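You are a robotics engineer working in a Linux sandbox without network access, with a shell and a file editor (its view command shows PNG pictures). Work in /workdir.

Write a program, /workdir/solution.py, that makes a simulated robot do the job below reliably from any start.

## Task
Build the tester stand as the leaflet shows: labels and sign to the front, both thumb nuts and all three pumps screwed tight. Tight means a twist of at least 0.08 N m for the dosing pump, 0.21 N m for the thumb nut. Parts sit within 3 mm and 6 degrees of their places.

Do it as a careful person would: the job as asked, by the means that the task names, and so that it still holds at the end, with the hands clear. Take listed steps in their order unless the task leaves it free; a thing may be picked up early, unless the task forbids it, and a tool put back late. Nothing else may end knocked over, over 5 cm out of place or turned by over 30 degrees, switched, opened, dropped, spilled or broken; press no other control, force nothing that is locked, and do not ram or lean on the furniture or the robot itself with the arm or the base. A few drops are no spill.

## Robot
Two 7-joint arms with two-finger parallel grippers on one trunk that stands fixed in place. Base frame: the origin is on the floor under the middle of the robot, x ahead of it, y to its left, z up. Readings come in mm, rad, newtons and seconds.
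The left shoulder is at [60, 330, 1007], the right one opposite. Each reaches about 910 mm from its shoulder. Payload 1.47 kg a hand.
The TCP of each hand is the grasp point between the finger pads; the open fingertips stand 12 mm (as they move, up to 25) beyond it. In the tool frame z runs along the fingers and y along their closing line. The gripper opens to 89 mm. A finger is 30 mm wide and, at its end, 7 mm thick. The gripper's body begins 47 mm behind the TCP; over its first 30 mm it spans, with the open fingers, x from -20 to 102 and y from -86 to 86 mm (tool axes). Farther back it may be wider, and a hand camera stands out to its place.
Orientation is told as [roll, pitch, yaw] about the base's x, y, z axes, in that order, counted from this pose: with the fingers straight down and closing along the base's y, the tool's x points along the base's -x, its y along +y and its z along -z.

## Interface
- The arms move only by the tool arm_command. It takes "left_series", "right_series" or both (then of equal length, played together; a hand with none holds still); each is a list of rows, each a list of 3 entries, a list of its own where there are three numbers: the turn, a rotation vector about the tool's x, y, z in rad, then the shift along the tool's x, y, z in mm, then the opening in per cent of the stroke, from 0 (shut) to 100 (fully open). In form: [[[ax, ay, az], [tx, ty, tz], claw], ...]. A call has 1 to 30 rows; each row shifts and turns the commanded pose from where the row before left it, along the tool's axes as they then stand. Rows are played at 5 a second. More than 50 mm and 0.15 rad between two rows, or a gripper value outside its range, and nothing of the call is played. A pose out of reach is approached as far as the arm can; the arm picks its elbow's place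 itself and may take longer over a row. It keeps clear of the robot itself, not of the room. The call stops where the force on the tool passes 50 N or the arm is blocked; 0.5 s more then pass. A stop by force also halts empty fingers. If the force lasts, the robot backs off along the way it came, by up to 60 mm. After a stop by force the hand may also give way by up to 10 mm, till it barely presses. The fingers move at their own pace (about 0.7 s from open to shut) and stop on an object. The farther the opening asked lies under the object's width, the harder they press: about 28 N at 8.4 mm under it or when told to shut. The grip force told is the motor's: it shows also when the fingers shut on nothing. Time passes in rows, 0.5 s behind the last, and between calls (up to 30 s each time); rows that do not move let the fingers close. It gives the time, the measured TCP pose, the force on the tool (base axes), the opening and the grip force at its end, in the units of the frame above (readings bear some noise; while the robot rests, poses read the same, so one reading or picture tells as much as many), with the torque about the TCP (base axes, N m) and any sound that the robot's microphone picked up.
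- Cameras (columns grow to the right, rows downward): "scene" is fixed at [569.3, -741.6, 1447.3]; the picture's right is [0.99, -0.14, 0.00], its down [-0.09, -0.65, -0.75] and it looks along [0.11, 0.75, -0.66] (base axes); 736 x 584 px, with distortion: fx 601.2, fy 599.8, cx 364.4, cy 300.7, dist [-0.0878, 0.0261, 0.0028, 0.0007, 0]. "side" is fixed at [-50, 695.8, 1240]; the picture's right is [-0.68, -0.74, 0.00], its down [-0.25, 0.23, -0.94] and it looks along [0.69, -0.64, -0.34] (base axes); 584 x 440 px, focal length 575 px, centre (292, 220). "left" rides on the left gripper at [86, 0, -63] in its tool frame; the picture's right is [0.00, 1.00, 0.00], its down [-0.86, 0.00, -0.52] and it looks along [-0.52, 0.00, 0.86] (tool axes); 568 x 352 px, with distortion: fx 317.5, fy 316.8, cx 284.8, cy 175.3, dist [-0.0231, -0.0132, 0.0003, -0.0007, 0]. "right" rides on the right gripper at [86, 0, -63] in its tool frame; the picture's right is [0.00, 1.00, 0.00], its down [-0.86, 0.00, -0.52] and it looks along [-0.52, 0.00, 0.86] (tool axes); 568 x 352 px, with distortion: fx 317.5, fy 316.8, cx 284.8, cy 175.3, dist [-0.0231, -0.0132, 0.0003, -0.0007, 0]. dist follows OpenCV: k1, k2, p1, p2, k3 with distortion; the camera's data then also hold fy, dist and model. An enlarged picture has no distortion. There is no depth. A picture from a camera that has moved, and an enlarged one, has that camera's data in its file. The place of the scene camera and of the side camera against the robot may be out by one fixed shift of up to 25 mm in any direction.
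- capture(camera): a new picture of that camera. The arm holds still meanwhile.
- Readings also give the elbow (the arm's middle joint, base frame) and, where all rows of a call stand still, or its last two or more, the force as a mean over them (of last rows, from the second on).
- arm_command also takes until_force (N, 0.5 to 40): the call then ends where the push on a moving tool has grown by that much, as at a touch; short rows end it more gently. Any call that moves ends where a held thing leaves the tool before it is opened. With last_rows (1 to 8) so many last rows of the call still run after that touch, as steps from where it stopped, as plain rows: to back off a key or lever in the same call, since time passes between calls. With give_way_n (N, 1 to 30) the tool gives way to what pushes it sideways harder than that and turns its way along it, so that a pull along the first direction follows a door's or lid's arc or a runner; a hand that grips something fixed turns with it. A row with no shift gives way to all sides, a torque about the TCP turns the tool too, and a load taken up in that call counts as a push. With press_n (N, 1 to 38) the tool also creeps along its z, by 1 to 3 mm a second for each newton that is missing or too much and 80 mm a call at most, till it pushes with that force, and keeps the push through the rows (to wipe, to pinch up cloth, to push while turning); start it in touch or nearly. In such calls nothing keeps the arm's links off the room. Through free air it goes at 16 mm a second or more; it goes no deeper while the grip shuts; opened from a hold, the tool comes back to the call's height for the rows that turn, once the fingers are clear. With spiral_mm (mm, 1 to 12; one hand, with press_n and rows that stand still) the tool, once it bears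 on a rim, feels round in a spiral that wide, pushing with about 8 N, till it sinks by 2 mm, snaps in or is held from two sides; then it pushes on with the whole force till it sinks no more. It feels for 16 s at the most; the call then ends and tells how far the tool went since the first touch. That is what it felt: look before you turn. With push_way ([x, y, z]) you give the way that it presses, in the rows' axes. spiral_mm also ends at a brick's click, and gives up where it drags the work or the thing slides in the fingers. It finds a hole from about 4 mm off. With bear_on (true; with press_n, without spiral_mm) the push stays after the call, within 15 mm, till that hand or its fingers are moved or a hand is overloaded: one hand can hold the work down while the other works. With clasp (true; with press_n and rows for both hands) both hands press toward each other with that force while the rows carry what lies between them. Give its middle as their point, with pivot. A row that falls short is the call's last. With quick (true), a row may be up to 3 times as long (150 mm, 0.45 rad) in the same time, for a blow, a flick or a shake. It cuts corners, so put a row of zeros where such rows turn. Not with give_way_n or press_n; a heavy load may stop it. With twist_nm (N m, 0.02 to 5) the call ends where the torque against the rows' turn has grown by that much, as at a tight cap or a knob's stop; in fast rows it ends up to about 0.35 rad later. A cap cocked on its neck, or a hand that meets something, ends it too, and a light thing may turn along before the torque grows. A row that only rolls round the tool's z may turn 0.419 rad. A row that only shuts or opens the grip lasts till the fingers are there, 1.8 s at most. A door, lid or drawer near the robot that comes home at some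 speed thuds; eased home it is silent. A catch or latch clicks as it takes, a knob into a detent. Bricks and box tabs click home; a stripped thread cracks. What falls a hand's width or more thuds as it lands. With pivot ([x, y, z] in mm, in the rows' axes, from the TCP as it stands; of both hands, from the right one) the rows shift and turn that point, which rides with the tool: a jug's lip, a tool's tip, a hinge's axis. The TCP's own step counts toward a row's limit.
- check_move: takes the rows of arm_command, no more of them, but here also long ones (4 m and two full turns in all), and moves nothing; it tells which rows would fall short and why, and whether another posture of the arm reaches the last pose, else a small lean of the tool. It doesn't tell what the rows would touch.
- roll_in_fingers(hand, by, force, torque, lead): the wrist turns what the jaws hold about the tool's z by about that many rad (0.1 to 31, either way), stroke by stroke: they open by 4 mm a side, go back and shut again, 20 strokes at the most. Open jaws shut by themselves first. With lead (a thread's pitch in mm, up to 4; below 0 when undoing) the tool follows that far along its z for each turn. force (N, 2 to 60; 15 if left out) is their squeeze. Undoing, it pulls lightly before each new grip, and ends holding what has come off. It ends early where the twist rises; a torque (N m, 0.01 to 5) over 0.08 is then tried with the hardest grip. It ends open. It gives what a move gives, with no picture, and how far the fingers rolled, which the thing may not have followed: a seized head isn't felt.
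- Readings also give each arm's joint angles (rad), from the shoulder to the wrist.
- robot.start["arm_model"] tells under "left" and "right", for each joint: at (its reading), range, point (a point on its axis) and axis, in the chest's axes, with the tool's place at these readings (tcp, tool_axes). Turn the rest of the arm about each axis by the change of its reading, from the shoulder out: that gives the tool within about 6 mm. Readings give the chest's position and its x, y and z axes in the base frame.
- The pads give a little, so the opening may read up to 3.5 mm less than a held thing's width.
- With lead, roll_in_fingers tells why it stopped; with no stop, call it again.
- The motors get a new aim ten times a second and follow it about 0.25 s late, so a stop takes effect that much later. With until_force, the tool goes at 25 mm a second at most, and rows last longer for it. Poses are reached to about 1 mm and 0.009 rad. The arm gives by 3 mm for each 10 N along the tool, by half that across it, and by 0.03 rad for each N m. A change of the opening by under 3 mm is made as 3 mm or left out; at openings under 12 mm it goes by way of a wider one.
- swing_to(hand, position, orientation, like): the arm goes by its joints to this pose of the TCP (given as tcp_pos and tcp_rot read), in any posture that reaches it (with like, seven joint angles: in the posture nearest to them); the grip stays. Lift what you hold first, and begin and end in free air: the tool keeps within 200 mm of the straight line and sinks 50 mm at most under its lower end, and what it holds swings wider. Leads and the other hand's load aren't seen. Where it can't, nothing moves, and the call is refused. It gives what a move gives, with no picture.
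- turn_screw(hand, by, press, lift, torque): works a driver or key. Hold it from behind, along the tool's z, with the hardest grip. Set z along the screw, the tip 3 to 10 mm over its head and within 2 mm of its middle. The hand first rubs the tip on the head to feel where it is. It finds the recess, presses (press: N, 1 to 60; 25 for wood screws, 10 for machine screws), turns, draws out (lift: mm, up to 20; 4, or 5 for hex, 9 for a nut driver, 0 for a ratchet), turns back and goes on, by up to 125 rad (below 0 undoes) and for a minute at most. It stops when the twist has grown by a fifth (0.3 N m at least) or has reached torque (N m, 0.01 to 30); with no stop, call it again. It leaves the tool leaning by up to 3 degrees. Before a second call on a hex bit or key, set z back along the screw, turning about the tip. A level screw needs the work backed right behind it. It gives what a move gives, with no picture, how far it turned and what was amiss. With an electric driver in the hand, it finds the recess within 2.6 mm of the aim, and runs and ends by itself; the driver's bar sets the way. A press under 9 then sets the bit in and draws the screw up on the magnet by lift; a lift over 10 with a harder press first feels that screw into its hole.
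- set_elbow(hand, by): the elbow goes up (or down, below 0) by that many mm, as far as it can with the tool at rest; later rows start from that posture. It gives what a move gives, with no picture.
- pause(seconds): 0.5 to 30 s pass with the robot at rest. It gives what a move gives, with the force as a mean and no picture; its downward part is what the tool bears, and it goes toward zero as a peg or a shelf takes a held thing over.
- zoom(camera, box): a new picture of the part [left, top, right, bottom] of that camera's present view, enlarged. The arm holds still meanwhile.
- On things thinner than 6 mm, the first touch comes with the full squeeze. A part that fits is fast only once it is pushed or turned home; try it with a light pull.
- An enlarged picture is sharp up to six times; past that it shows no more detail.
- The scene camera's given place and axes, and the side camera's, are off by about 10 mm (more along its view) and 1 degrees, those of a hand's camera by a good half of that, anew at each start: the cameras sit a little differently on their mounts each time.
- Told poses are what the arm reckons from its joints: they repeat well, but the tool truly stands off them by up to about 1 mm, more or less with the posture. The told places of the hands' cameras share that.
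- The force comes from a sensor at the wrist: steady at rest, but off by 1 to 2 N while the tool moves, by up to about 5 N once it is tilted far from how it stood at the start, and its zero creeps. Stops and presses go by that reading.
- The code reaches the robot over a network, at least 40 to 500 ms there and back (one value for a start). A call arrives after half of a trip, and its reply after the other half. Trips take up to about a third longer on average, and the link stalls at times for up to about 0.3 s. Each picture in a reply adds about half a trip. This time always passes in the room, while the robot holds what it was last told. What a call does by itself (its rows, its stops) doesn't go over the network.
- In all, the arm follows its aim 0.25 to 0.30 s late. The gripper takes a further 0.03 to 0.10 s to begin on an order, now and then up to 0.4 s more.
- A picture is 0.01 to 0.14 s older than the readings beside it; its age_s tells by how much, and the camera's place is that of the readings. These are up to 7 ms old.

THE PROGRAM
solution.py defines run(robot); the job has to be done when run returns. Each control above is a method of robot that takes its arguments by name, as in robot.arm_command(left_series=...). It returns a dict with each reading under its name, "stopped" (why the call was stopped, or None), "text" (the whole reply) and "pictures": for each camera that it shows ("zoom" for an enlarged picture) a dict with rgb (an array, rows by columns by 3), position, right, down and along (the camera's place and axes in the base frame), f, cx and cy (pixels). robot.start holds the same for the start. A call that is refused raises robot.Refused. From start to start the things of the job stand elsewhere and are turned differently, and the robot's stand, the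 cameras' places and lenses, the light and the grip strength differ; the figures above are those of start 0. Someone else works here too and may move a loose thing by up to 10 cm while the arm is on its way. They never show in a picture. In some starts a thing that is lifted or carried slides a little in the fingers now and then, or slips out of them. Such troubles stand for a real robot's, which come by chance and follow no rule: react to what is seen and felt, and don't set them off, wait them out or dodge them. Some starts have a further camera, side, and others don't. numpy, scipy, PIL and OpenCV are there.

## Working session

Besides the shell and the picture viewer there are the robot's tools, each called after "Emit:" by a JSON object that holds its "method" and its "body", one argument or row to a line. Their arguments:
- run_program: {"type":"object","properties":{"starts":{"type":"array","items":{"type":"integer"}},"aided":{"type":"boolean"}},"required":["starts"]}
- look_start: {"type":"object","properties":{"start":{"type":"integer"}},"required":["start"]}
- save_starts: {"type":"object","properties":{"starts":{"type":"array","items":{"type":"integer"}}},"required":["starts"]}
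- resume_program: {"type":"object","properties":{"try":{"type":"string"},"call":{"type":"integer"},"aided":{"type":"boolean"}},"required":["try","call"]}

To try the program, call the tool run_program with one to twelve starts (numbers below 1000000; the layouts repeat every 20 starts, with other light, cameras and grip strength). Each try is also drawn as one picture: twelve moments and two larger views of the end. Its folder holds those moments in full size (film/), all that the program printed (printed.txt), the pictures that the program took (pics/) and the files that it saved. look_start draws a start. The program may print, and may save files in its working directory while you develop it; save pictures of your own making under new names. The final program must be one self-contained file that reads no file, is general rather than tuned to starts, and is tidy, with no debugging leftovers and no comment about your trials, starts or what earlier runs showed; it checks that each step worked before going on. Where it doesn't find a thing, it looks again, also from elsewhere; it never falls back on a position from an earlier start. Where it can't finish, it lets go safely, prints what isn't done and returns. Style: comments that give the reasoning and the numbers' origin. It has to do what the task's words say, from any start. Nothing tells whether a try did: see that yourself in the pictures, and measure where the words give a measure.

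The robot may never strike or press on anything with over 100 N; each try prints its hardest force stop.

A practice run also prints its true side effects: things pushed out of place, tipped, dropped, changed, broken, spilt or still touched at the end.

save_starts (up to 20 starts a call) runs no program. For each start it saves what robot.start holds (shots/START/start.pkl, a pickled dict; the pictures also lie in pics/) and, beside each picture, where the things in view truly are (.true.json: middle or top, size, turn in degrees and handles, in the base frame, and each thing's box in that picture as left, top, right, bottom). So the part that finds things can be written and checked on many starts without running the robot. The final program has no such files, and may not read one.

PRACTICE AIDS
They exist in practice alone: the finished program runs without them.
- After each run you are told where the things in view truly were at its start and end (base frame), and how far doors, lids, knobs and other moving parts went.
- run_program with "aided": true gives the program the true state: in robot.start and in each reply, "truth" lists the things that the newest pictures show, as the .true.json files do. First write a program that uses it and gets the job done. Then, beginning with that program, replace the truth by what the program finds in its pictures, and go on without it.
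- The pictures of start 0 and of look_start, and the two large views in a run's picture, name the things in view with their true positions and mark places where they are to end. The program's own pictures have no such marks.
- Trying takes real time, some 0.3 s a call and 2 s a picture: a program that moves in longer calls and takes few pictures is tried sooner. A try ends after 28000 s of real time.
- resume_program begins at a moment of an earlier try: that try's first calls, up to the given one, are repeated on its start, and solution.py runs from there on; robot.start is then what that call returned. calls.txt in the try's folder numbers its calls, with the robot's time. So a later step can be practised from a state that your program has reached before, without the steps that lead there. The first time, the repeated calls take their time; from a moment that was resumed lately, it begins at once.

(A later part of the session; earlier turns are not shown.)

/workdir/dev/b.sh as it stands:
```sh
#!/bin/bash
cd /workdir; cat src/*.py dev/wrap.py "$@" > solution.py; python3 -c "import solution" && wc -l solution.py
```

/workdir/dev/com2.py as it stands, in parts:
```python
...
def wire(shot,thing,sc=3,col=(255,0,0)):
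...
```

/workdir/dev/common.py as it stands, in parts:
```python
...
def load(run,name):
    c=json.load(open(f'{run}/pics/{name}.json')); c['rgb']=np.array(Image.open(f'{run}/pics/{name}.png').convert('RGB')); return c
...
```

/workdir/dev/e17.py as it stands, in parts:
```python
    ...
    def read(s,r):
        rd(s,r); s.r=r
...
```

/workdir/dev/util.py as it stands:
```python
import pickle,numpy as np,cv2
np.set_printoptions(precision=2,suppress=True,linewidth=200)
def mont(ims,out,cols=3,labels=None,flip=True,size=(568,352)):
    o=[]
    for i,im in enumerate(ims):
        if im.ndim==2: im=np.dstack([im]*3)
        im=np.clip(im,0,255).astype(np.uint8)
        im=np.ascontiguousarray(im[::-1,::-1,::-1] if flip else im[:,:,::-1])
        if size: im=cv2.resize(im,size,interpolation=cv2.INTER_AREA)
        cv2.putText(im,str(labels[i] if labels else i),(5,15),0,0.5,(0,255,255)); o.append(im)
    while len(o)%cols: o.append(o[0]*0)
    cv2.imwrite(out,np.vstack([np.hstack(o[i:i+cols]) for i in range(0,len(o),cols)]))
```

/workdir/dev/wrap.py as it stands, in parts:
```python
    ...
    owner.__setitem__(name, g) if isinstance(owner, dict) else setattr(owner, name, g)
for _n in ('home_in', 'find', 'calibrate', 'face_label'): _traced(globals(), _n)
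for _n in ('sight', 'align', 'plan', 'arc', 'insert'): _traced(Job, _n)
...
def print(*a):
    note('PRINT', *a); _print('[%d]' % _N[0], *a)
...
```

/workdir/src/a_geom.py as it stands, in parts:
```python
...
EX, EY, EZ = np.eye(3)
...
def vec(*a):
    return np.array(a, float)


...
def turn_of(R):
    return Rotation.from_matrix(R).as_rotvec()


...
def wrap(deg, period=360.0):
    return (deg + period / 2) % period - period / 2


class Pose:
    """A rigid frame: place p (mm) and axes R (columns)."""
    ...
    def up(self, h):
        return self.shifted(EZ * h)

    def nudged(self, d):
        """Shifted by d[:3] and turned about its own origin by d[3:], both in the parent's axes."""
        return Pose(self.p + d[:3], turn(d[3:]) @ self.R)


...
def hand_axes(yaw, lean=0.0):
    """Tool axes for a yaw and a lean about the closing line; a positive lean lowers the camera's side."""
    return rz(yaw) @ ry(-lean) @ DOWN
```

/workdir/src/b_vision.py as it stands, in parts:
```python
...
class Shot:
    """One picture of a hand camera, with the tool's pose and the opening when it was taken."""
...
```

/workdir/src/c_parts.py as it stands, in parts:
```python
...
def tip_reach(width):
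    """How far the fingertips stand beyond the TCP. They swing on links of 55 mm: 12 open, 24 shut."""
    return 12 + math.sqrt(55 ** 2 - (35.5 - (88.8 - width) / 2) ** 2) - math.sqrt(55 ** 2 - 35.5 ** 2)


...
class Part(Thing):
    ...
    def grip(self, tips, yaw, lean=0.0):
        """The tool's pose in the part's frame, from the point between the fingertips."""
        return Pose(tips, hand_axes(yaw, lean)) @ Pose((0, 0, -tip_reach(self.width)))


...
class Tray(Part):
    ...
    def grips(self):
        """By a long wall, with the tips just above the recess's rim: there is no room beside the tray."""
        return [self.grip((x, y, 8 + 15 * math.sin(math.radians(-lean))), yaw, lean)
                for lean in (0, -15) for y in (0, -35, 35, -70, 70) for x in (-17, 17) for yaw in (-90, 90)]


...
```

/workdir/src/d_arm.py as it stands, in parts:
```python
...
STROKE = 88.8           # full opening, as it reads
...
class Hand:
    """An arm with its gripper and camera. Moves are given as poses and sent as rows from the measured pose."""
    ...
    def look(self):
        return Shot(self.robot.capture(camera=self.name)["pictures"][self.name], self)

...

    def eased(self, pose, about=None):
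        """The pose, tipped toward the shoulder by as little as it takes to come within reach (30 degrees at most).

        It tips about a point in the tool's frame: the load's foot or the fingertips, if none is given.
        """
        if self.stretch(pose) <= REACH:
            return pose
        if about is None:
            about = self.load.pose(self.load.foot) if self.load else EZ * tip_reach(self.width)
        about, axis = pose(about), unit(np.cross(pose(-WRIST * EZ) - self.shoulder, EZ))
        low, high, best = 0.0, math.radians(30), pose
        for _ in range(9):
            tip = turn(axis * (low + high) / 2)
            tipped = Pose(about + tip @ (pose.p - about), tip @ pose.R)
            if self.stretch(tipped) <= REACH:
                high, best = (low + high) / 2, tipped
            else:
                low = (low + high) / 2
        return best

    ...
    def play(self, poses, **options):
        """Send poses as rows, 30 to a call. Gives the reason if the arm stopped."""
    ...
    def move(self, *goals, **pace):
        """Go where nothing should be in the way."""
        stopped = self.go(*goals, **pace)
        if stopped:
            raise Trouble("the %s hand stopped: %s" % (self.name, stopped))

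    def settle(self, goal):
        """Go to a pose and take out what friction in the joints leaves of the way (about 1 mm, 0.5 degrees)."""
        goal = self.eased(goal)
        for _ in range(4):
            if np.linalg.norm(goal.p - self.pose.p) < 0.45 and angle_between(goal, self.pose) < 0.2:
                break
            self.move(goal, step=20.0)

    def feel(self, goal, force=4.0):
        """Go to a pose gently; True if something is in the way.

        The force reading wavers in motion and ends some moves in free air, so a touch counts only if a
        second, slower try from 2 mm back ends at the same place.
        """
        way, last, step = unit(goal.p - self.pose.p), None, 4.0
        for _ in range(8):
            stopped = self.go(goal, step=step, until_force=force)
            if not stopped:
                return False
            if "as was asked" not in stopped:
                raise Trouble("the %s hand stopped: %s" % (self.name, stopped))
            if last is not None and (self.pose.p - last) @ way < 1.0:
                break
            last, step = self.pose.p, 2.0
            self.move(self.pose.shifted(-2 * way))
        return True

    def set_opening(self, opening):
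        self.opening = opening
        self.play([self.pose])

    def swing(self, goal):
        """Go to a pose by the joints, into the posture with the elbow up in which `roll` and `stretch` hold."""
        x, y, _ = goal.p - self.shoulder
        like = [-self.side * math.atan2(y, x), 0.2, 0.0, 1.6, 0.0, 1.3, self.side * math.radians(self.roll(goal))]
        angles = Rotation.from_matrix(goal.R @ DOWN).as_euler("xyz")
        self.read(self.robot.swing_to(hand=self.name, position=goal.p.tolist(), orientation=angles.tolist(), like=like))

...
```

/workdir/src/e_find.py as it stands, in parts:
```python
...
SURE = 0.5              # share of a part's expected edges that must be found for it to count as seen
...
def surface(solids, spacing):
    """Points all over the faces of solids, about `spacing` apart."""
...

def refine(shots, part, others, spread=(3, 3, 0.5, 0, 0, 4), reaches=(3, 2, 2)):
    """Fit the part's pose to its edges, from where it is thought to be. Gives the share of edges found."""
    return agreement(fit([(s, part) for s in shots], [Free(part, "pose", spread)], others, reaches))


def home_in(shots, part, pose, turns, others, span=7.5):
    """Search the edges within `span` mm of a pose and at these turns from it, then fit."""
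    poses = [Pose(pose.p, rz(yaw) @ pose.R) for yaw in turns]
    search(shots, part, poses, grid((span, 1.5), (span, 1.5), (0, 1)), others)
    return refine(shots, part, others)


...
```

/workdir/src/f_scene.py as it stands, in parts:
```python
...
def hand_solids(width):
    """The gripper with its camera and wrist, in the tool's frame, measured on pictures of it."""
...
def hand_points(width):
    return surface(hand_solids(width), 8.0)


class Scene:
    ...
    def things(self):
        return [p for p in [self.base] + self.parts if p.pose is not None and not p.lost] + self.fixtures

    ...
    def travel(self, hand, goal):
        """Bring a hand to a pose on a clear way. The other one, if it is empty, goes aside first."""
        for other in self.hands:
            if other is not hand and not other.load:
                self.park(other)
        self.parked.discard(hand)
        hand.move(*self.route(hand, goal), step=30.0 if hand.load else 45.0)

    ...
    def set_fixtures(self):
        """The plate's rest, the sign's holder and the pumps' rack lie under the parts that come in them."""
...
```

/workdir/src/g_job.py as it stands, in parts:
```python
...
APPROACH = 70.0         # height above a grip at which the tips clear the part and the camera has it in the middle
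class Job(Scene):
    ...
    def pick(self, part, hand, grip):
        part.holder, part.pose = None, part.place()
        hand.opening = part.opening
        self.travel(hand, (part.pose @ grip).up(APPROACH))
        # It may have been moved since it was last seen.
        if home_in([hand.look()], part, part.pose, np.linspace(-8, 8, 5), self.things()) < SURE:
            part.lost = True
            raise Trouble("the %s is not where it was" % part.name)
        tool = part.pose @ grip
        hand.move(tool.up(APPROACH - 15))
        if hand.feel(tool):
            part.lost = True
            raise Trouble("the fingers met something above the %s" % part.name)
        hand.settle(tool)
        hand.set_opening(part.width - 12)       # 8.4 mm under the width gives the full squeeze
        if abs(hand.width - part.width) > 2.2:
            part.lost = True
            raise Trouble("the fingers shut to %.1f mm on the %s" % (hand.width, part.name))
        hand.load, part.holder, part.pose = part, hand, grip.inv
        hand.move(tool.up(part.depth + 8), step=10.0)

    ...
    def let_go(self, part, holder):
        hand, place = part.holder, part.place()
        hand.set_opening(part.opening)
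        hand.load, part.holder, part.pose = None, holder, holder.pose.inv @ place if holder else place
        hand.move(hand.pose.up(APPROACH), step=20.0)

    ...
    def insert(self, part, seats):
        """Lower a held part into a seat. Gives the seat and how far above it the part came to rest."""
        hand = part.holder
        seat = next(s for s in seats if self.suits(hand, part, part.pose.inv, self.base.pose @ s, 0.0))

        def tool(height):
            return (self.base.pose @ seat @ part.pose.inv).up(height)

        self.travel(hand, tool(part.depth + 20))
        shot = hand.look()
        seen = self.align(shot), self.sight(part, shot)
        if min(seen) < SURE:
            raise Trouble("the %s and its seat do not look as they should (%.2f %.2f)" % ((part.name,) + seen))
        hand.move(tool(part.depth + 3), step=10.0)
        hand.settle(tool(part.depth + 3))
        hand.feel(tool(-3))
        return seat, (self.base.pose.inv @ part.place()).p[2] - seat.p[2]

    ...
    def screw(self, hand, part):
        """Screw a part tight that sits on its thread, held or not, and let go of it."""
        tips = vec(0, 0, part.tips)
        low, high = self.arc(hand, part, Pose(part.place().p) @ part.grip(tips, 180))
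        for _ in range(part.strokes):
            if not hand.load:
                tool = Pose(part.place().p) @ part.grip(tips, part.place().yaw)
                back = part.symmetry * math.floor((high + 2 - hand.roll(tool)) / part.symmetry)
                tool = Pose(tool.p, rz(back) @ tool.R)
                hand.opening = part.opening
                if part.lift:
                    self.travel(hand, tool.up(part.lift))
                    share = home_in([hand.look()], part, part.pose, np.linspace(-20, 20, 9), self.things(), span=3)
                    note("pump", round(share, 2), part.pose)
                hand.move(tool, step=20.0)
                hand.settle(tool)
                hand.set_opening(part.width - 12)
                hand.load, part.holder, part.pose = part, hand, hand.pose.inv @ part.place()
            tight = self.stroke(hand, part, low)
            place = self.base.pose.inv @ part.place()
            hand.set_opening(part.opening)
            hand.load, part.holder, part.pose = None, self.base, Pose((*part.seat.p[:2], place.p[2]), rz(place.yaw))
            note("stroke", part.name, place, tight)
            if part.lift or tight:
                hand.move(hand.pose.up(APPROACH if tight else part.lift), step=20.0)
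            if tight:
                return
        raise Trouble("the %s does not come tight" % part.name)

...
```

```bash
cd /workdir && cut -c1-210 runs/023_start0/trace.txt | head -120
```

```text
1 t=6.4 swin l n=0  (466.9, 254.4, 1020.5; yaw 11.9, tilt 13.0) F[-0.1 -0.2 -0.1] M[0.02 0.   0.02] w=88.8
2 t=7.5 arm_ l n=2  (465.8, 254.4, 1020.5; yaw 11.9, tilt 13.2) F[-0.2 -0.3  0. ] M[ 0.04 -0.01  0.02] w=88.8
3 t=0.0 capt l shot 0
4 t=9.2 swin r n=0  (468.0, -254.8, 1022.2; yaw -11.8, tilt 12.9) F[-0.4  0.4 -0.3] M[-0.07 -0.04 -0.02] w=88.8
5 t=10.2 arm_ r n=2  (466.5, -255.9, 1022.5; yaw -12.3, tilt 13.0) F[-0.3  0.3  0.1] M[-0.05 -0.02 -0.02] w=88.8
6 t=0.0 capt r shot 1
7 t=13.0 arm_ l n=9  (614.3, -1.2, 961.4; yaw -0.0, tilt 1.6) F[0.1 0.4 0.3] M[-0.05  0.03  0.  ] w=88.8
8 t=0.0 capt l shot 2
9 t=19.0 arm_ l n=22  (690.1, -0.3, 939.7; yaw 150.4, tilt 17.2) F[-0.3 -0.2 -0.2] M[ 0.02 -0.05  0.02] w=88.8
10 t=0.0 capt l shot 3
11 t=23.0 arm_ l n=16  (697.7, 74.6, 929.1; yaw -100.3, tilt 1.8) F[-0.1  0.   0.1] M[-0.01 -0.02  0.  ] w=88.8
12 t=0.0 capt l shot 4
   # home_in ('base', (701.8, 0.6, 740.7; yaw 0.2, tilt 0.0)) 0.95 cpu 0.2 
   # home_in ('base', (697.3, 1.4, 739.4; yaw 0.3, tilt 0.0)) 0.91 cpu 0.2 
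   # home_in ('base', (699.7, -1.8, 740.5; yaw 0.3, tilt 0.0)) 0.76 cpu 0.2 
   # calibrate ('base', (699.6, 0.2, 739.2; yaw -0.1, tilt 0.0)) 0.88 cpu 0.9 
13 t=30.2 arm_ l n=27  (653.6, 229.4, 1019.7; yaw 99.9, tilt 6.0) F[ 0.2  0.3 -0.3] M[-0.04  0.02  0.  ] w=88.8
14 t=0.0 capt l shot 5
15 t=33.5 arm_ l n=12  (478.8, 400.3, 1021.8; yaw -179.9, tilt 0.2) F[0.1 0.2 0.4] M[-0.02  0.01  0.  ] w=88.8
16 t=36.0 arm_ r n=9  (614.0, 1.2, 961.8; yaw -0.0, tilt 2.1) F[0.  0.2 0.1] M[-0.04  0.02  0.01] w=88.8
17 t=0.0 capt r shot 6
18 t=41.4 arm_ r n=22  (685.0, 3.2, 931.1; yaw -150.2, tilt 17.0) F[ 0.   0.2 -0.4] M[-0.03  0.01 -0.02] w=88.8
19 t=0.0 capt r shot 7
20 t=45.5 arm_ r n=16  (702.3, -72.7, 919.1; yaw 100.2, tilt 1.9) F[-0.3  0.3 -0.2] M[-0.05 -0.03  0.02] w=88.8
21 t=0.0 capt r shot 8
   # home_in ('base', (699.3, 1.1, 739.1; yaw -0.4, tilt 0.0)) 0.96 cpu 0.2 
   # home_in ('base', (699.7, -1.1, 739.1; yaw -0.3, tilt 0.0)) 0.9 cpu 0.2 
   # home_in ('base', (698.5, -0.2, 739.0; yaw -0.3, tilt 0.0)) 0.84 cpu 0.2 
   # calibrate ('base', (699.3, -0.1, 739.2; yaw 0.0, tilt 0.0)) 0.9 cpu 0.9 
22 t=52.6 arm_ r n=27  (649.0, -228.9, 1010.8; yaw -99.9, tilt 6.3) F[ 0.   0.1 -0.5] M[-0.03  0.02  0.02] w=88.8
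23 t=0.0 capt r shot 9
24 t=55.9 arm_ r n=12  (479.5, -399.6, 1021.8; yaw 179.8, tilt 0.2) F[-0.2  0.4 -0.3] M[-0.06 -0.01  0.02] w=88.8
   # home_in ('sign', (770.4, 290.1, 744.9; yaw -0.3, tilt 0.0)) 0.69 cpu 0.1 
   # home_in ('sign', (845.8, 388.6, 745.2; yaw -74.5, tilt 0.0)) 0.51 cpu 0.1 
   # home_in ('sign', (780.9, 288.8, 745.3; yaw 5.8, tilt 0.0)) 0.44 cpu 0.1 
   # home_in ('sign', (821.3, 377.7, 745.2; yaw -76.5, tilt 0.0)) 0.37 cpu 0.1 
   # find ('sign', (770.4, 290.1, 744.9; yaw -0.3, tilt 0.0)) True cpu 1.2 
   # home_in ('yellow bottle', (586.1, 308.0, 739.5; yaw 20.7, tilt 0.0)) 0.98 cpu 0.2 
   # find ('yellow bottle', (586.1, 308.0, 739.5; yaw 20.7, tilt 0.0)) True cpu 0.3 
   # home_in ('green bottle', (567.7, 407.5, 738.5; yaw -11.4, tilt 0.0)) 0.92 cpu 0.2 
   # find ('green bottle', (567.7, 407.5, 738.5; yaw -11.4, tilt 0.0)) True cpu 0.3 
   # home_in ('orange bottle', (567.8, 216.9, 739.6; yaw 8.9, tilt 0.0)) 1.0 cpu 0.3 
   # find ('orange bottle', (567.8, 216.9, 739.6; yaw 8.9, tilt 0.0)) True cpu 0.4 
   # home_in ('locking plate', (685.1, 329.9, 755.5; yaw -0.3, tilt 0.0)) 0.95 cpu 0.2 
   # find ('locking plate', (685.1, 329.9, 755.5; yaw -0.3, tilt 0.0)) True cpu 0.8 
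   # home_in ('drip tray', (639.3, -281.1, 738.2; yaw 2.9, tilt 0.0)) 0.88 cpu 0.2 
   # home_in ('drip tray', (640.2, -300.3, 738.2; yaw 2.9, tilt 0.0)) 0.64 cpu 0.2 
   # find ('drip tray', (639.3, -281.1, 738.2; yaw 2.9, tilt 0.0)) True cpu 1.2 
   # home_in ('dosing pump', (754.9, -370.1, 831.1; yaw 0.7, tilt 0.0)) 1.0 cpu 0.3 
   # find ('dosing pump', (754.9, -370.1, 831.1; yaw 0.7, tilt 0.0)) True cpu 0.4 
   # home_in ('dosing pump', (556.9, 16.2, 831.2; yaw -126.0, tilt 0.0)) 0.36 cpu 0.3 
   # home_in ('dosing pump', (754.8, -230.2, 831.3; yaw 1.1, tilt 0.0)) 0.92 cpu 0.3 
   # home_in ('dosing pump', (754.9, -300.1, 831.1; yaw 1.6, tilt 0.0)) 0.99 cpu 0.3 
   # find ('dosing pump', (754.9, -300.1, 831.1; yaw 1.6, tilt 0.0)) True cpu 1.1 
   # home_in ('dosing pump', (556.9, 16.2, 831.2; yaw -126.0, tilt 0.0)) 0.36 cpu 0.3 
   # home_in ('dosing pump', (754.8, -230.2, 831.3; yaw 1.1, tilt 0.0)) 0.92 cpu 0.3 
   # home_in ('dosing pump', (751.1, -127.5, 831.3; yaw -106.9, tilt 0.0)) 0.33 cpu 0.4 
   # find ('dosing pump', (754.8, -230.2, 831.3; yaw 1.1, tilt 0.0)) True cpu 1.2 
   # home_in ('thumb nut', (558.2, -235.1, 739.1; yaw 0.0, tilt 0.0)) 0.71 cpu 0.1 
   # home_in ('thumb nut', (586.2, -297.3, 739.2; yaw 0.0, tilt 0.0)) 0.71 cpu 0.1 
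   # find ('thumb nut', (558.2, -235.1, 739.1; yaw 0.0, tilt 0.0)) True cpu 0.2 
   # home_in ('thumb nut', (586.2, -297.3, 739.2; yaw 0.0, tilt 0.0)) 0.71 cpu 0.1 
   # find ('thumb nut', (586.2, -297.3, 739.2; yaw 0.0, tilt 0.0)) True cpu 0.2 
   # face_label ('yellow bottle', (586.1, 308.0, 739.5; yaw 20.7, tilt 0.0)) True cpu 0.0 
   # face_label ('green bottle', (567.7, 407.5, 738.5; yaw -11.4, tilt 0.0)) True cpu 0.0 
   # face_label ('orange bottle', (567.8, 216.9, 739.6; yaw 8.9, tilt 0.0)) True cpu 0.0 
   # ==== STEP drip tray call 24
   # plan ('drip tray', (639.3, -281.1, 738.2; yaw 2.9, tilt 0.0)) (<<run_path>.Hand object at 0x7f18e7111a90>, (17.0, 0.0, 32.5; yaw -90.0, tilt 0.0)) cpu 0.0 
25 t=66.8 arm_ r n=14  (656.3, -279.7, 840.5; yaw -87.0, tilt 0.3) F[ 0.   0.1 -0.2] M[-0.03  0.    0.02] w=14.3
26 t=0.0 capt r shot 10
   # home_in ('drip tray', (640.7, -281.8, 738.2; yaw 6.0, tilt 0.0)) 0.52 cpu 0.0 
27 t=68.0 arm_ r n=2  (657.2, -280.5, 826.3; yaw -84.0, tilt 0.5) F[-0.1  0.2  0. ] M[-0.03 -0.01  0.02] w=14.3
28 t=71.7 arm_ r n=15 {'until_force': 4.0} (657.2, -279.1, 770.2; yaw -83.9, tilt 0.1) F[-0.1  0.3 -0.2] M[-0.05  0.01  0.02] w=14.3
29 t=72.7 arm_ r n=2  (658.2, -280.5, 770.2; yaw -83.9, tilt 0.1) F[-0.1  0.  -0.1] M[-0.02  0.    0.02] w=14.3
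30 t=73.8 arm_ r n=2  (657.1, -280.4, 771.2; yaw -84.5, tilt 0.1) F[-0.3  0.   0. ] M[ 0.   -0.03  0.02] w=14.3
31 t=74.8 arm_ r n=2  (657.7, -279.5, 771.2; yaw -83.9, tilt 0.4) F[-0.1  0.2 -0.4] M[-0.03 -0.01  0.02] w=14.3
32 t=75.9 arm_ r n=2  (657.9, -280.0, 770.7; yaw -83.9, tilt 0.1) F[-0.3  0.1 -0.4] M[-0.01 -0.04  0.02] w=14.3
33 t=76.9 arm_ r n=1  (657.9, -280.1, 770.5; yaw -83.9, tilt 0.1) F[-0.3  0.1 -0.4] M[ 0.   -0.03  0.03] w=2.7
34 t=78.2 arm_ r n=3  (657.4, -280.0, 785.0; yaw -84.0, tilt 0.1) F[ 0.   0.  -0.6] M[-0.01  0.    0.02] w=2.7
35 t=83.5 arm_ r n=21  (676.5, -0.5, 811.6; yaw -90.3, tilt 0.1) F[-0.1 -0.1 -0.5] M[ 0.   -0.01  0.02] w=2.7
36 t=0.0 capt r shot 11
   # align 0.93 cpu 0.1 (699.9, -0.6, 739.0; yaw -0.1, tilt 0.0)
   # sight ('drip tray', (-0.0, -17.1, 31.4; yaw -90.0, tilt 0.0)) 1.0 cpu 0.0 
37 t=85.0 arm_ r n=3  (675.7, -1.0, 798.1; yaw -90.2, tilt 0.1) F[-5.5 -3.6  5.8] M[0.   0.01 0.05] w=2.7
38 t=86.0 arm_ r n=2  (675.7, -0.9, 798.1; yaw -90.2, tilt 0.3) F[-8.1 -4.5 10.7] M[-0.09  0.01  0.06] w=2.7
39 t=87.1 arm_ r n=2  (675.7, -0.6, 798.1; yaw -89.7, tilt 0.6) F[-11.7  -8.2  19.2] M[0.04 0.1  0.09] w=2.7
40 t=88.1 arm_ r n=2  (675.9, -0.6, 798.2; yaw -90.1, tilt 0.1) F[-17.  -10.4  26.2] M[0.04 0.11 0.25] w=2.7
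41 t=89.2 arm_ r n=2  (676.0, -0.5, 798.3; yaw -90.1, tilt 0.1) F[-21.6 -12.7  33.9] M[-0.12  0.2   0.23] w=2.7
42 t=89.9 arm_ r n=6 {'until_force': 4.0} (675.4, 1.2, 795.5; yaw -90.2, tilt 0.7) F[-2.4  0.2 -1.8] M[-0.04  0.    0.05] w=2.7 STOP stopped in row 1 (right hand): the force on the tool changed by as much as wa
43 t=91.0 arm_ r n=2  (676.7, 1.0, 799.5; yaw -90.2, tilt 0.7) F[-0.1  0.4 -0.7] M[-0.06 -0.01  0.03] w=2.7
44 t=92.3 arm_ r n=11 {'until_force': 4.0} (676.5, 1.0, 798.3; yaw -90.1, tilt 0.8) F[-0.6 -0.4 -0.4] M[0.01 0.03 0.02] w=2.7 STOP stopped in row 3 (right hand): the force on the tool changed by as much as was 
   # insert ('drip tray', (-0.0, -17.1, 31.4; yaw -90.0, tilt 0.0)) ((-41.2, 0.0, 14.0; yaw -0.0, tilt 0.0), np.float64(14.205399205358958)) cpu 0.6 
   # PRINT trouble: the drip tray stopped 14.2 mm above its seat
45 t=93.5 arm_ r n=3  (676.4, 1.2, 814.8; yaw -90.1, tilt 0.7) F[-0.1  0.1 -0.6] M[-0.02 -0.02  0.01] w=2.7
46 t=94.6 arm_ r n=2  (675.3, -1.7, 810.1; yaw -90.3, tilt 0.2) F[-0.2  0.1 -0.6] M[-0.02 -0.01  0.03] w=2.7
47 t=0.0 capt r shot 12
   # align 0.94 cpu 0.1 (699.8, -1.2, 739.1; yaw -0.1, tilt 0.0)
   # sight ('drip tray', (-0.0, -17.1, 31.4; yaw -90.0, tilt 0.0)) 1.0 cpu 0.0 
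48 t=96.1 arm_ r n=3  (675.5, 0.1, 797.8; yaw -90.1, tilt 0.0) F[-4.7 -2.7  5.7] M[0.08 0.07 0.06] w=2.7
49 t=97.2 arm_ r n=2  (675.6, 0.2, 797.8; yaw -90.0, tilt 0.1) F[-8.  -2.7 10.8] M[0.07 0.08 0.03] w=2.7
50 t=98.2 arm_ r n=2  (675.6, 0.2, 798.0; yaw -90.0, tilt 0.4) F[-10.3  -1.1  16.7] M[-0.32  0.08 -0.08] w=2.7
51 t=99.2 arm_ r n=2  (675.8, 0.3, 798.2; yaw -89.9, tilt 0.4) F[-13.   -0.8  22.1] M[-0.4   0.07 -0.1 ] w=2.7
52 t=100.3 arm_ r n=2  (676.2, 0.4, 798.0; yaw -90.2, tilt 0.2) F[-15.9  -1.4  29.1] M[-0.39  0.11 -0.29] w=2.7
53 t=101.4 arm_ r n=6 {'until_force': 4.0} (676.2, 0.1, 798.0; yaw -90.2, tilt 0.2) F[-4.7 -1.4  3.2] M[-0.12  0.05 -0.05] w=2.7 STOP stopped in row 2 (right hand): the force on the tool changed by as much as w
54 t=102.4 arm_ r n=2  (676.4, 0.3, 798.2; yaw -90.2, tilt 0.2) F[-3.4 -1.6  1.1] M[0.   0.04 0.05] w=2.7
55 t=103.7 arm_ r n=10 {'until_force': 4.0} (676.3, 0.2, 798.2; yaw -90.2, tilt 0.3) F[-0.7 -0.1  0.3] M[-0.01 -0.01  0.01] w=2.7 STOP stopped in row 3 (right hand): the force on the tool changed by as much as 
   # insert ('drip tray', (-0.0, -17.1, 31.4; yaw -90.0, tilt 0.0)) ((-41.2, 0.0, 14.0; yaw -0.0, tilt 0.0), np.float64(13.749044416825313)) cpu 0.1 
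   # PRINT trouble: the drip tray stopped 13.7 mm above its seat
56 t=104.9 arm_ r n=3  (677.3, -0.1, 814.6; yaw -90.2, tilt 0.3) F[ 0.   0.  -0.7] M[0.   0.01 0.02] w=2.7
57 t=106.0 arm_ r n=2  (675.9, -1.0, 810.4; yaw -90.2, tilt 0.2) F[-0.1  0.3 -0.8] M[-0.06 -0.01  0.02] w=2.7
58 t=0.0 capt r shot 13
   # align 0.93 cpu 0.1 (699.9, -0.8, 739.1; yaw -0.1, tilt 0.0)
   # sight ('drip tray', (-0.0, -17.1, 31.4; yaw -90.0, tilt 0.0)) 1.0 cpu 0.0 
59 t=107.8 arm_ r n=3  (675.0, -0.6, 792.8; yaw -90.2, tilt 0.2) F[-0.4  0.1 -0.7] M[-0.02 -0.04  0.02] w=2.7
60 t=108.8 arm_ r n=2  (675.3, -0.4, 793.5; yaw -89.8, tilt 0.2) F[-3.3 -0.5  0.3] M[-0.05  0.01 -0.03] w=2.7
61 t=109.8 arm_ r n=2  (675.3, -0.4, 793.5; yaw -89.8, tilt 0.2) F[-3.2 -0.5  0.1] M[-0.02  0.01 -0.02] w=2.7
62 t=110.9 arm_ r n=2  (675.2, -0.4, 793.5; yaw -90.1, tilt 0.2) F[-4.9  0.1  0.3] M[0.   0.06 0.09] w=2.7
63 t=111.9 arm_ r n=2  (675.4, -0.3, 793.5; yaw -90.0, tilt 0.3) F[-4.9  0.   1. ] M[-0.03  0.08  0.06] w=2.7
64 t=113.0 arm_ r n=5 {'until_force': 4.0} (675.4, -0.3, 793.3; yaw -90.0, tilt 0.4) F[-2.9  0.6  0.2] M[-0.01  0.04 -0.02] w=2.7 STOP stopped in row 2 (right hand): the force on the tool changed by as much as 
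65 t=114.0 arm_ r n=2  (675.3, -0.4, 793.4; yaw -90.2, tilt 0.2) F[-3.5  0.9 -1.8] M[-0.01  0.07  0.08] w=2.7
```

```bash
cd /workdir && cat dev/e17.py; cat > dev/com3.py <<'EOF'
exec(open('/workdir/dev/com2.py').read())
def note(*a): print(*a)
class FakeRobot:
    start=pickle.load(open('/workdir/shots/0/start.pkl','rb'))
def setstate(job,st):
    H={h.name:h for h in job.hands}; H['base']=job.base; H[None]=None
    for h,(p,R,w,o,mp,mR,pk) in zip(job.hands,st['hands']):
        h.pose=Pose(p,R); h.width=w; h.opening=o; h.mount=Pose(mp,mR); h.load=None
    for q,(pose,who,lost,lab) in zip([job.base]+job.parts,st['parts']):
        q.pose=None if pose is None else Pose(*pose); q.holder=H[who]; q.lost=lost
        if lab is not None: q.label.drawn=lab
        if who in('left','right'): H[who].load=q
    job.bench=st['bench']
    if st['fix']:
        keep=[(q,q.pose) for q in job.parts]
        for q in job.parts: q.pose=Pose(np.random.rand(3))
        job.set_fixtures()
        for q,p in keep: q.pose=p
        for f,p in zip(job.fixtures,st['fix']): f.pose=Pose(*p)
_C={}
def logof(run):
    if run not in _C: _C[run]=pickle.load(open(f'/workdir/runs/{run}/log.pkl','rb'))
    return _C[run]
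def at(run,i):
    """job and shot at shot i"""
    L,CK=logof(run); n,hn,st,pic,tr=L[i]; job=Job(FakeRobot); setstate(job,st)
    return job,Shot(pic,job.hands[hn=='right'])
def show(run,ids,out='pics/m.png',cols=2,wires=True,size=(852,528)):
    ims=[]
    for i in ids:
        j,s=at(run,i); ims.append(wire(s,[t for t in j.things() if t.tone is not None] if wires else [],sc=2))
    mont(ims,out,cols=cols,labels=list(ids),flip=False,size=size)
EOF
python3 -c "
exec(open('dev/com3.py').read())
show('023_start0',[10,11],wires=False)
"
```

```text
def run(robot):
    rd=Hand.read
    def read(s,r):
        rd(s,r); s.r=r
    Hand.read=read
    h=Hand(robot,'right'); print(robot.start['right_joint angles'],np.round(robot.start['arm_model']['right']['axis'][0]),robot.start['arm_model']['right']['range'])
    g=h.viewpoint(vec(640,290*h.side,790),20*h.side,42,390); h.swing(g); print(h.pose,h.r['right_joint angles'],h.r['right_elbow'],h.r['text'][:300])
    g=h.viewpoint(vec(690,0,770),0,33,300); h.move(g); print(h.pose,h.r['right_joint angles'],h.r['right_elbow'],h.r['text'][:600], list(h.r.keys()))
```

View /workdir/pics/m.png

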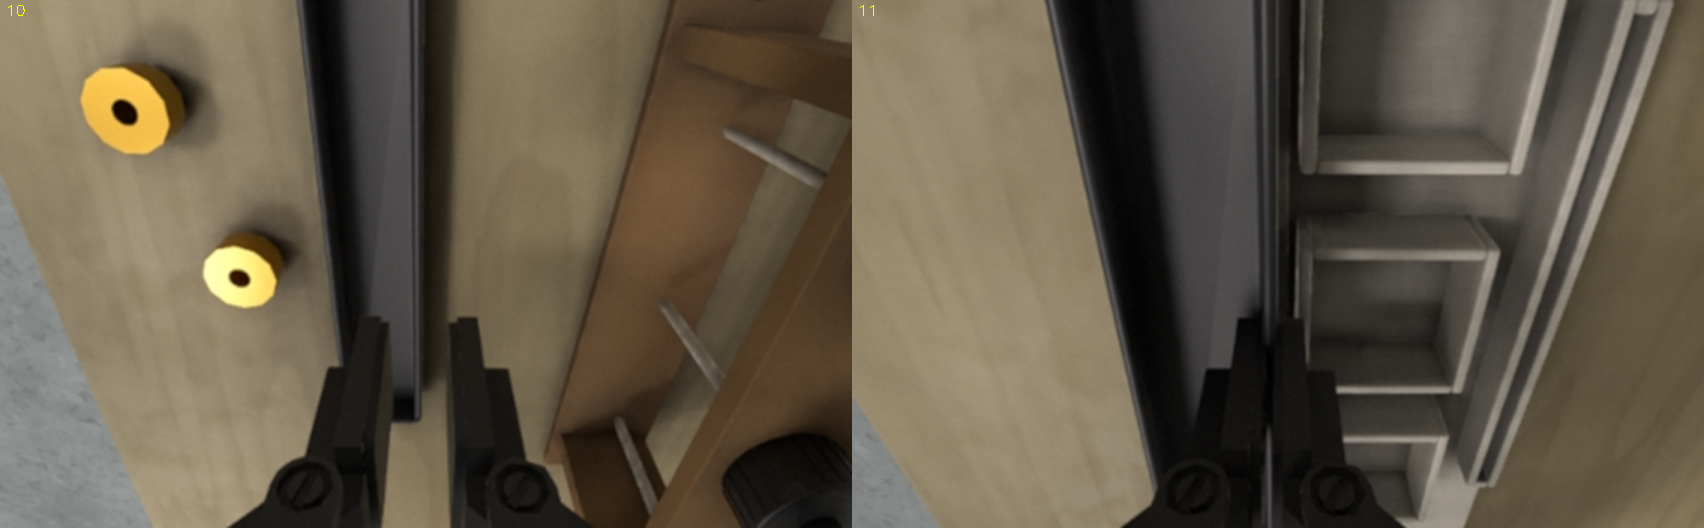

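```bash
cd /workdir && cat > dev/e18.py <<'EOF'
def run(robot):
    np.set_printoptions(precision=2,suppress=True,linewidth=200)
    h=Hand(robot,'right'); rng=np.random.default_rng(1)
    g=Pose([650,-200,900],hand_axes(180,-10)); h.swing(g)
    out=[]
    for gain,rows in ((0,1),(0,4),(1,2),(0.5,2),(0.7,1),(1,5)):
        E=[];A=[]
        for k in range(8):
            g=Pose(vec(680,-150,860)+rng.uniform(-25,25,3),hand_axes(180+rng.uniform(-20,20),-10))
            h.move(g.up(20)); h.move(g,step=10); e=[];a=[]
            for i in range(5):
                d=g.p-h.pose.p; w=turn_of(g.R@h.pose.R.T); e.append(np.linalg.norm(d[:2])); a.append(np.degrees(np.linalg.norm(w)))
                if k==0: out.append(str((gain,rows,d,np.degrees(w))))
                if i<4: h.play([h.pose.nudged(gain*np.r_[d,w])]*rows)
            E.append(e);A.append(a)
        print(gain,rows,np.mean(E,0),np.mean(A,0))
    open('o.txt','w').write('\n'.join(out))
EOF
cat src/a_geom.py src/b_vision.py src/c_parts.py src/d_arm.py dev/e18.py > solution.py
```

```text
(no output)
```

Emit:
{"method": "run_program", "body": {
  "starts": [0]
}}

```text
start 0: the program ran to its end; ended at 353 s after 289 calls; force stops 0; side effects: none; picture: runs/024_start0/film.png
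truly, at the start (base frame, mm): tester bottle middle [586.0, 307.0, 792.0], turned -70.0 degrees; tester bottle middle [567.0, 406.0, 792.0], turned -103.0 degrees; tester bottle middle [568.0, 216.0, 792.0], turned -81.0 degrees; locking plate middle [685.0, 330.0, 758.0], turned -90.0 degrees; drip tray middle [638.0, -281.0, 749.0], turned -87.0 degrees; tester sign middle [770.0, 290.0, 841.0], turned -90.0 degrees; dosing pump middle [748.0, -230.0, 812.0], turned -90.0 degrees; dosing pump middle [748.0, -300.0, 812.0], turned -90.0 degrees; dosing pump middle [748.0, -370.0, 812.0], turned -90.0 degrees; thumb nut middle [558.0, -235.0, 748.0], turned -74.0 degrees; thumb nut middle [586.0, -297.0, 748.0], turned -90.0 degrees
truly, at the end (base frame, mm): tester bottle middle [586.0, 307.0, 792.0], turned -70.0 degrees; tester bottle middle [567.0, 406.0, 792.0], turned -103.0 degrees; tester bottle middle [568.0, 216.0, 792.0], turned -81.0 degrees; locking plate middle [685.0, 330.0, 758.0], turned -90.0 degrees; drip tray middle [638.0, -281.0, 749.0], turned -87.0 degrees; tester sign middle [770.0, 290.0, 841.0], turned -90.0 degrees; dosing pump middle [748.0, -230.0, 812.0], turned -90.0 degrees; dosing pump middle [748.0, -300.0, 812.0], turned -90.0 degrees; dosing pump middle [748.0, -370.0, 812.0], turned -90.0 degrees; thumb nut middle [558.0, -235.0, 748.0], turned -74.0 degrees; thumb nut middle [586.0, -297.0, 748.0], turned -90.0 degrees; tester stand base middle [700.0, 0.0, 801.0], turned -90.0 degrees; leaflet middle [1039.0, -78.0, 873.0], turned -84.0 degrees
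0 1 [0.43 0.44 0.42 0.41 0.44] [0.16 0.19 0.19 0.19 0.19]
0 4 [0.48 0.5  0.5  0.51 0.51] [0.22 0.21 0.21 0.21 0.21]
1 2 [0.34 0.43 0.57 0.52 0.47] [0.27 0.31 0.28 0.24 0.29]
0.5 2 [0.52 0.48 0.5  0.46 0.54] [0.24 0.21 0.21 0.2  0.21]
0.7 1 [0.39 0.54 0.4  0.41 0.54] [0.22 0.24 0.26 0.33 0.31]
1 5 [0.6  0.43 0.43 0.43 0.35] [0.28 0.31 0.32 0.32 0.34]
```

```bash
cd /workdir && cat runs/024_start0/o.txt
```

```text
(0, 1, array([-0.31,  0.22, -0.09]), array([ 0.08,  0.11, -0.23]))
(0, 1, array([-0.41,  0.22, -0.29]), array([ 0.08,  0.11, -0.23]))
(0, 1, array([-0.31,  0.22, -0.19]), array([ 0.08,  0.11, -0.23]))
(0, 1, array([-0.31,  0.22, -0.19]), array([ 0.08,  0.11, -0.23]))
(0, 1, array([-0.41,  0.22, -0.19]), array([ 0.08,  0.11, -0.23]))
(0, 4, array([ 0.07,  0.03, -0.25]), array([-0.24,  0.02, -0.06]))
(0, 4, array([ 0.07,  0.23, -0.15]), array([-0.24,  0.02, -0.06]))
(0, 4, array([ 0.07,  0.23, -0.15]), array([-0.24,  0.02, -0.06]))
(0, 4, array([ 0.07,  0.23, -0.15]), array([-0.24,  0.02, -0.06]))
(0, 4, array([ 0.07,  0.23, -0.15]), array([-0.24,  0.02, -0.06]))
(1, 2, array([-0.32, -0.31, -0.74]), array([ 0.37,  0.24, -0.06]))
(1, 2, array([ 0.28, -0.01, -0.34]), array([-0.21, -0.22,  0.06]))
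(1, 2, array([-0.82, -0.11, -0.54]), array([-0.14,  0.3 ,  0.08]))
(1, 2, array([0.28, 0.69, 0.26]), array([ 0.11,  0.04, -0.23]))
(1, 2, array([ 0.48, -0.31,  0.36]), array([ 0.11,  0.04, -0.23]))
(0.5, 2, array([ 0.6 , -0.14,  0.02]), array([-0.01,  0.08, -0.19]))
(0.5, 2, array([ 0.5 , -0.14, -0.18]), array([-0.01,  0.08, -0.19]))
(0.5, 2, array([-0.8 ,  0.06, -0.48]), array([-0.06, -0.33, -0.21]))
(0.5, 2, array([-0.5 ,  0.66,  0.12]), array([-0.1 , -0.1 ,  0.19]))
(0.5, 2, array([-0.5 ,  0.36,  0.02]), array([-0.1 , -0.1 ,  0.19]))
(0.7, 1, array([-0.11, -0.29, -0.45]), array([ 0.11,  0.03, -0.04]))
(0.7, 1, array([-0.11, -0.29, -0.25]), array([ 0.11,  0.03, -0.04]))
(0.7, 1, array([ 0.09, -0.39,  0.65]), array([ 0.11,  0.03, -0.04]))
(0.7, 1, array([ 0.29,  0.61, -0.25]), array([-0.4 ,  0.06, -0.02]))
(0.7, 1, array([-0.41,  0.11, -0.45]), array([ 0.11,  0.03, -0.04]))
(1, 5, array([0.  , 0.13, 0.06]), array([-0.14,  0.18,  0.01]))
(1, 5, array([-0.1 ,  0.13,  0.06]), array([-0.14,  0.18,  0.01]))
(1, 5, array([ 0.4 , -0.17, -0.54]), array([ 0.34, -0.39,  0.02]))
(1, 5, array([-0.7 ,  0.13,  0.46]), array([-0.14,  0.18,  0.01]))
(1, 5, array([ 0.5 , -0.17, -0.74]), array([-0.14,  0.18,  0.01]))
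```

```bash
cd /workdir && python3 - <<'EOF'
def sub(p,*pairs):
    s=open(p).read()
    for a,b in zip(pairs[::2],pairs[1::2]):
        assert s.count(a)==1,(p,a,s.count(a)); s=s.replace(a,b)
    open(p,'w').write(s)
open('dev/ed.py','w').write('''def sub(p,*pairs):
    p='/workdir/'+p; s=open(p).read()
    for a,b in zip(pairs[::2],pairs[1::2]):
        assert s.count(a)==1,(p,a,s.count(a)); s=s.replace(a,b)
    open(p,'w').write(s)
def cut(p,a,b,new):
    p='/workdir/'+p; s=open(p).read(); assert s.count(a)==1,(a,s.count(a)); i=s.index(a); j=s.index(b,i+1) if b else len(s)
    open(p,'w').write(s[:i]+new+s[j:])
''')
exec(open('dev/ed.py').read())
cut('src/d_arm.py','    def settle(','    def feel(','''    def settle(self, goal, tolerance=0.6):
        """Go to a pose. Friction in the joints leaves about 0.5 mm by chance, so a miss is tried again.

        A miss of over 2.5 mm means that something is in the way, and trying again would press on it.
        """
        goal, point = self.eased(goal), self.foot()
        self.move(goal, step=15.0)
        for _ in range(3):
            if not tolerance < np.linalg.norm(goal(point) - self.pose(point)) < 2.5:
                break
            self.move(goal)

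''')
sub('src/d_arm.py','''        if about is None:
            about = self.load.pose(self.load.foot) if self.load else EZ * tip_reach(self.width)
        about, axis = pose(about),''','''        about, axis = pose(self.foot() if about is None else about),''',
'''    def eased(self''','''    def foot(self):
        """The point that has to keep to its path, in the tool's frame: the load's foot, or the fingertips."""
        return self.load.pose(self.load.foot) if self.load else EZ * tip_reach(self.width)

    def eased(self''',
"It tips about a point in the tool's frame: the load's foot or the fingertips, if none is given.","It tips about a point in the tool's frame, the foot if none is given.")
sub('src/f_scene.py','''    return surface(hand_solids(width), 8.0)''','''    """Points on the hand: close on the fingers' ends, which pass walls of 3.5 mm, wider apart elsewhere."""
    return np.concatenate([surface([s], 3.2 if s.hi[2] > 0 else 9.0) for s in hand_solids(width)])''')
sub('src/c_parts.py','''        return [self.grip((x, y, 8 + 15 * math.sin(math.radians(-lean))), yaw, lean)
                for lean in (0, -15) for y in (0, -35, 35, -70, 70) for x in (-17, 17) for yaw in (-90, 90)]''',
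'''        return [self.grip((x, y * side, 8 + 15 * math.sin(math.radians(-lean))), -90 * side, lean)
                for lean in (0, -15) for y in (32, 65) for x in (-17, 17) for side in (1, -1)]''',
'''there is no room beside the tray."""''','''there is no room beside the tray.

        The grip is off the middle toward the camera, which then sees the tray's near end.
        """''')
sub('src/e_find.py','spread=(3, 3, 0.5, 0, 0, 4)','spread=(3, 3, 0, 0, 0, 4)')
sub('src/g_job.py','''        hand.opening = part.opening
        self.travel(hand, (part.pose @ grip).up(APPROACH))
        # It may have been moved since it was last seen.
        if home_in([hand.look()], part, part.pose, np.linspace(-8, 8, 5), self.things()) < SURE:
''','''        hand.opening = STROKE       # out of the camera's way
        self.travel(hand, (part.pose @ grip).up(APPROACH))
        # It may have been moved since it was last seen.
        if refine([hand.look()], part, self.things(), reaches=(7, 4, 2, 2)) < SURE:
''','''        hand.move(tool.up(APPROACH - 15))
''','''        hand.set_opening(part.opening)
        hand.move(tool.up(APPROACH - 15))
''','''        hand.settle(tool)
        hand.set_opening(part.width - 12)       #''','''        hand.set_opening(part.width - 12)       #''',
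'''        hand.move(tool(part.depth + 3), step=10.0)
''','',
'''                hand.move(tool, step=20.0)
''','')
sub('dev/wrap.py',"('home_in', 'find', 'calibrate', 'face_label')","('refine', 'find', 'calibrate', 'face_label')")
EOF
dev/b.sh
```

```text
1529 solution.py
```

Emit:
{"method": "run_program", "body": {
  "starts": [0]
}}

```text
start 0: the program ran to its end; ended at 494 s after 222 calls; force stops 0; side effects: none; picture: runs/025_start0/film.png
truly, at the start (base frame, mm): tester bottle middle [586.0, 307.0, 792.0], turned -70.0 degrees; tester bottle middle [567.0, 406.0, 792.0], turned -103.0 degrees; tester bottle middle [568.0, 216.0, 792.0], turned -81.0 degrees; locking plate middle [685.0, 330.0, 758.0], turned -90.0 degrees; drip tray middle [638.0, -281.0, 749.0], turned -87.0 degrees; tester sign middle [770.0, 290.0, 841.0], turned -90.0 degrees; dosing pump middle [748.0, -230.0, 812.0], turned -90.0 degrees; dosing pump middle [748.0, -300.0, 812.0], turned -90.0 degrees; dosing pump middle [748.0, -370.0, 812.0], turned -90.0 degrees; thumb nut middle [558.0, -235.0, 748.0], turned -74.0 degrees; thumb nut middle [586.0, -297.0, 748.0], turned -90.0 degrees
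truly, at the end (base frame, mm): tester bottle middle [710.0, 72.0, 806.0], turned -90.0 degrees; tester bottle middle [710.0, -1.0, 806.0], turned -90.0 degrees; tester bottle middle [710.0, -72.0, 806.0], turned -90.0 degrees; locking plate middle [710.0, -2.0, 839.0], turned -90.0 degrees; drip tray middle [659.0, 0.0, 763.0], turned -90.0 degrees; tester sign middle [772.0, 290.0, 841.0], turned -90.0 degrees; dosing pump middle [748.0, -230.0, 812.0], turned -90.0 degrees; dosing pump middle [748.0, -300.0, 812.0], turned -90.0 degrees; dosing pump middle [748.0, -370.0, 812.0], turned -90.0 degrees; thumb nut middle [547.0, 0.0, 748.0], turned -68.0 degrees; thumb nut middle [710.0, -126.0, 850.0], turned -104.0 degrees; tester stand base middle [700.0, 0.0, 801.0], turned -90.0 degrees
[120] trouble: no hand can take the thumb nut where it is
[122] trouble: no hand can take the thumb nut where it is
[194] trouble: the thumb nut is not where it was
[202] trouble: the thumb nut is not where it was
^^^^^^^^^^^^^^^^^^
  File "solution.py", line 1513, in _persist2
    note('==== STEP', part.name, 'call', _N[0]); _CK.append((_N[0], _state(self))); return _persist(self, part, *a)
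                                                                                           ~~~~~~~~^^^^^^^^^^^^^^^^
  File "solution.py", line 1340, in persist
    return step(part, *arguments)
  File "solution.py", line 1425, in fit_nut
    self.fetch(nut, [self.base.pose @ seat for seat in seats])
    ~~~~~~~~~~^^^^^^^^^^^^^^^^^^^^^^^^^^^^^^^^^^^^^^^^^^^^^^^^
  File "solution.py", line 1256, in fetch
    self.pick(part, *plan)
    ~~~~~~~~~^^^^^^^^^^^^^
TypeError: Value after * must be an iterable, not NoneType

calls 222 shots 37 wall 879
```

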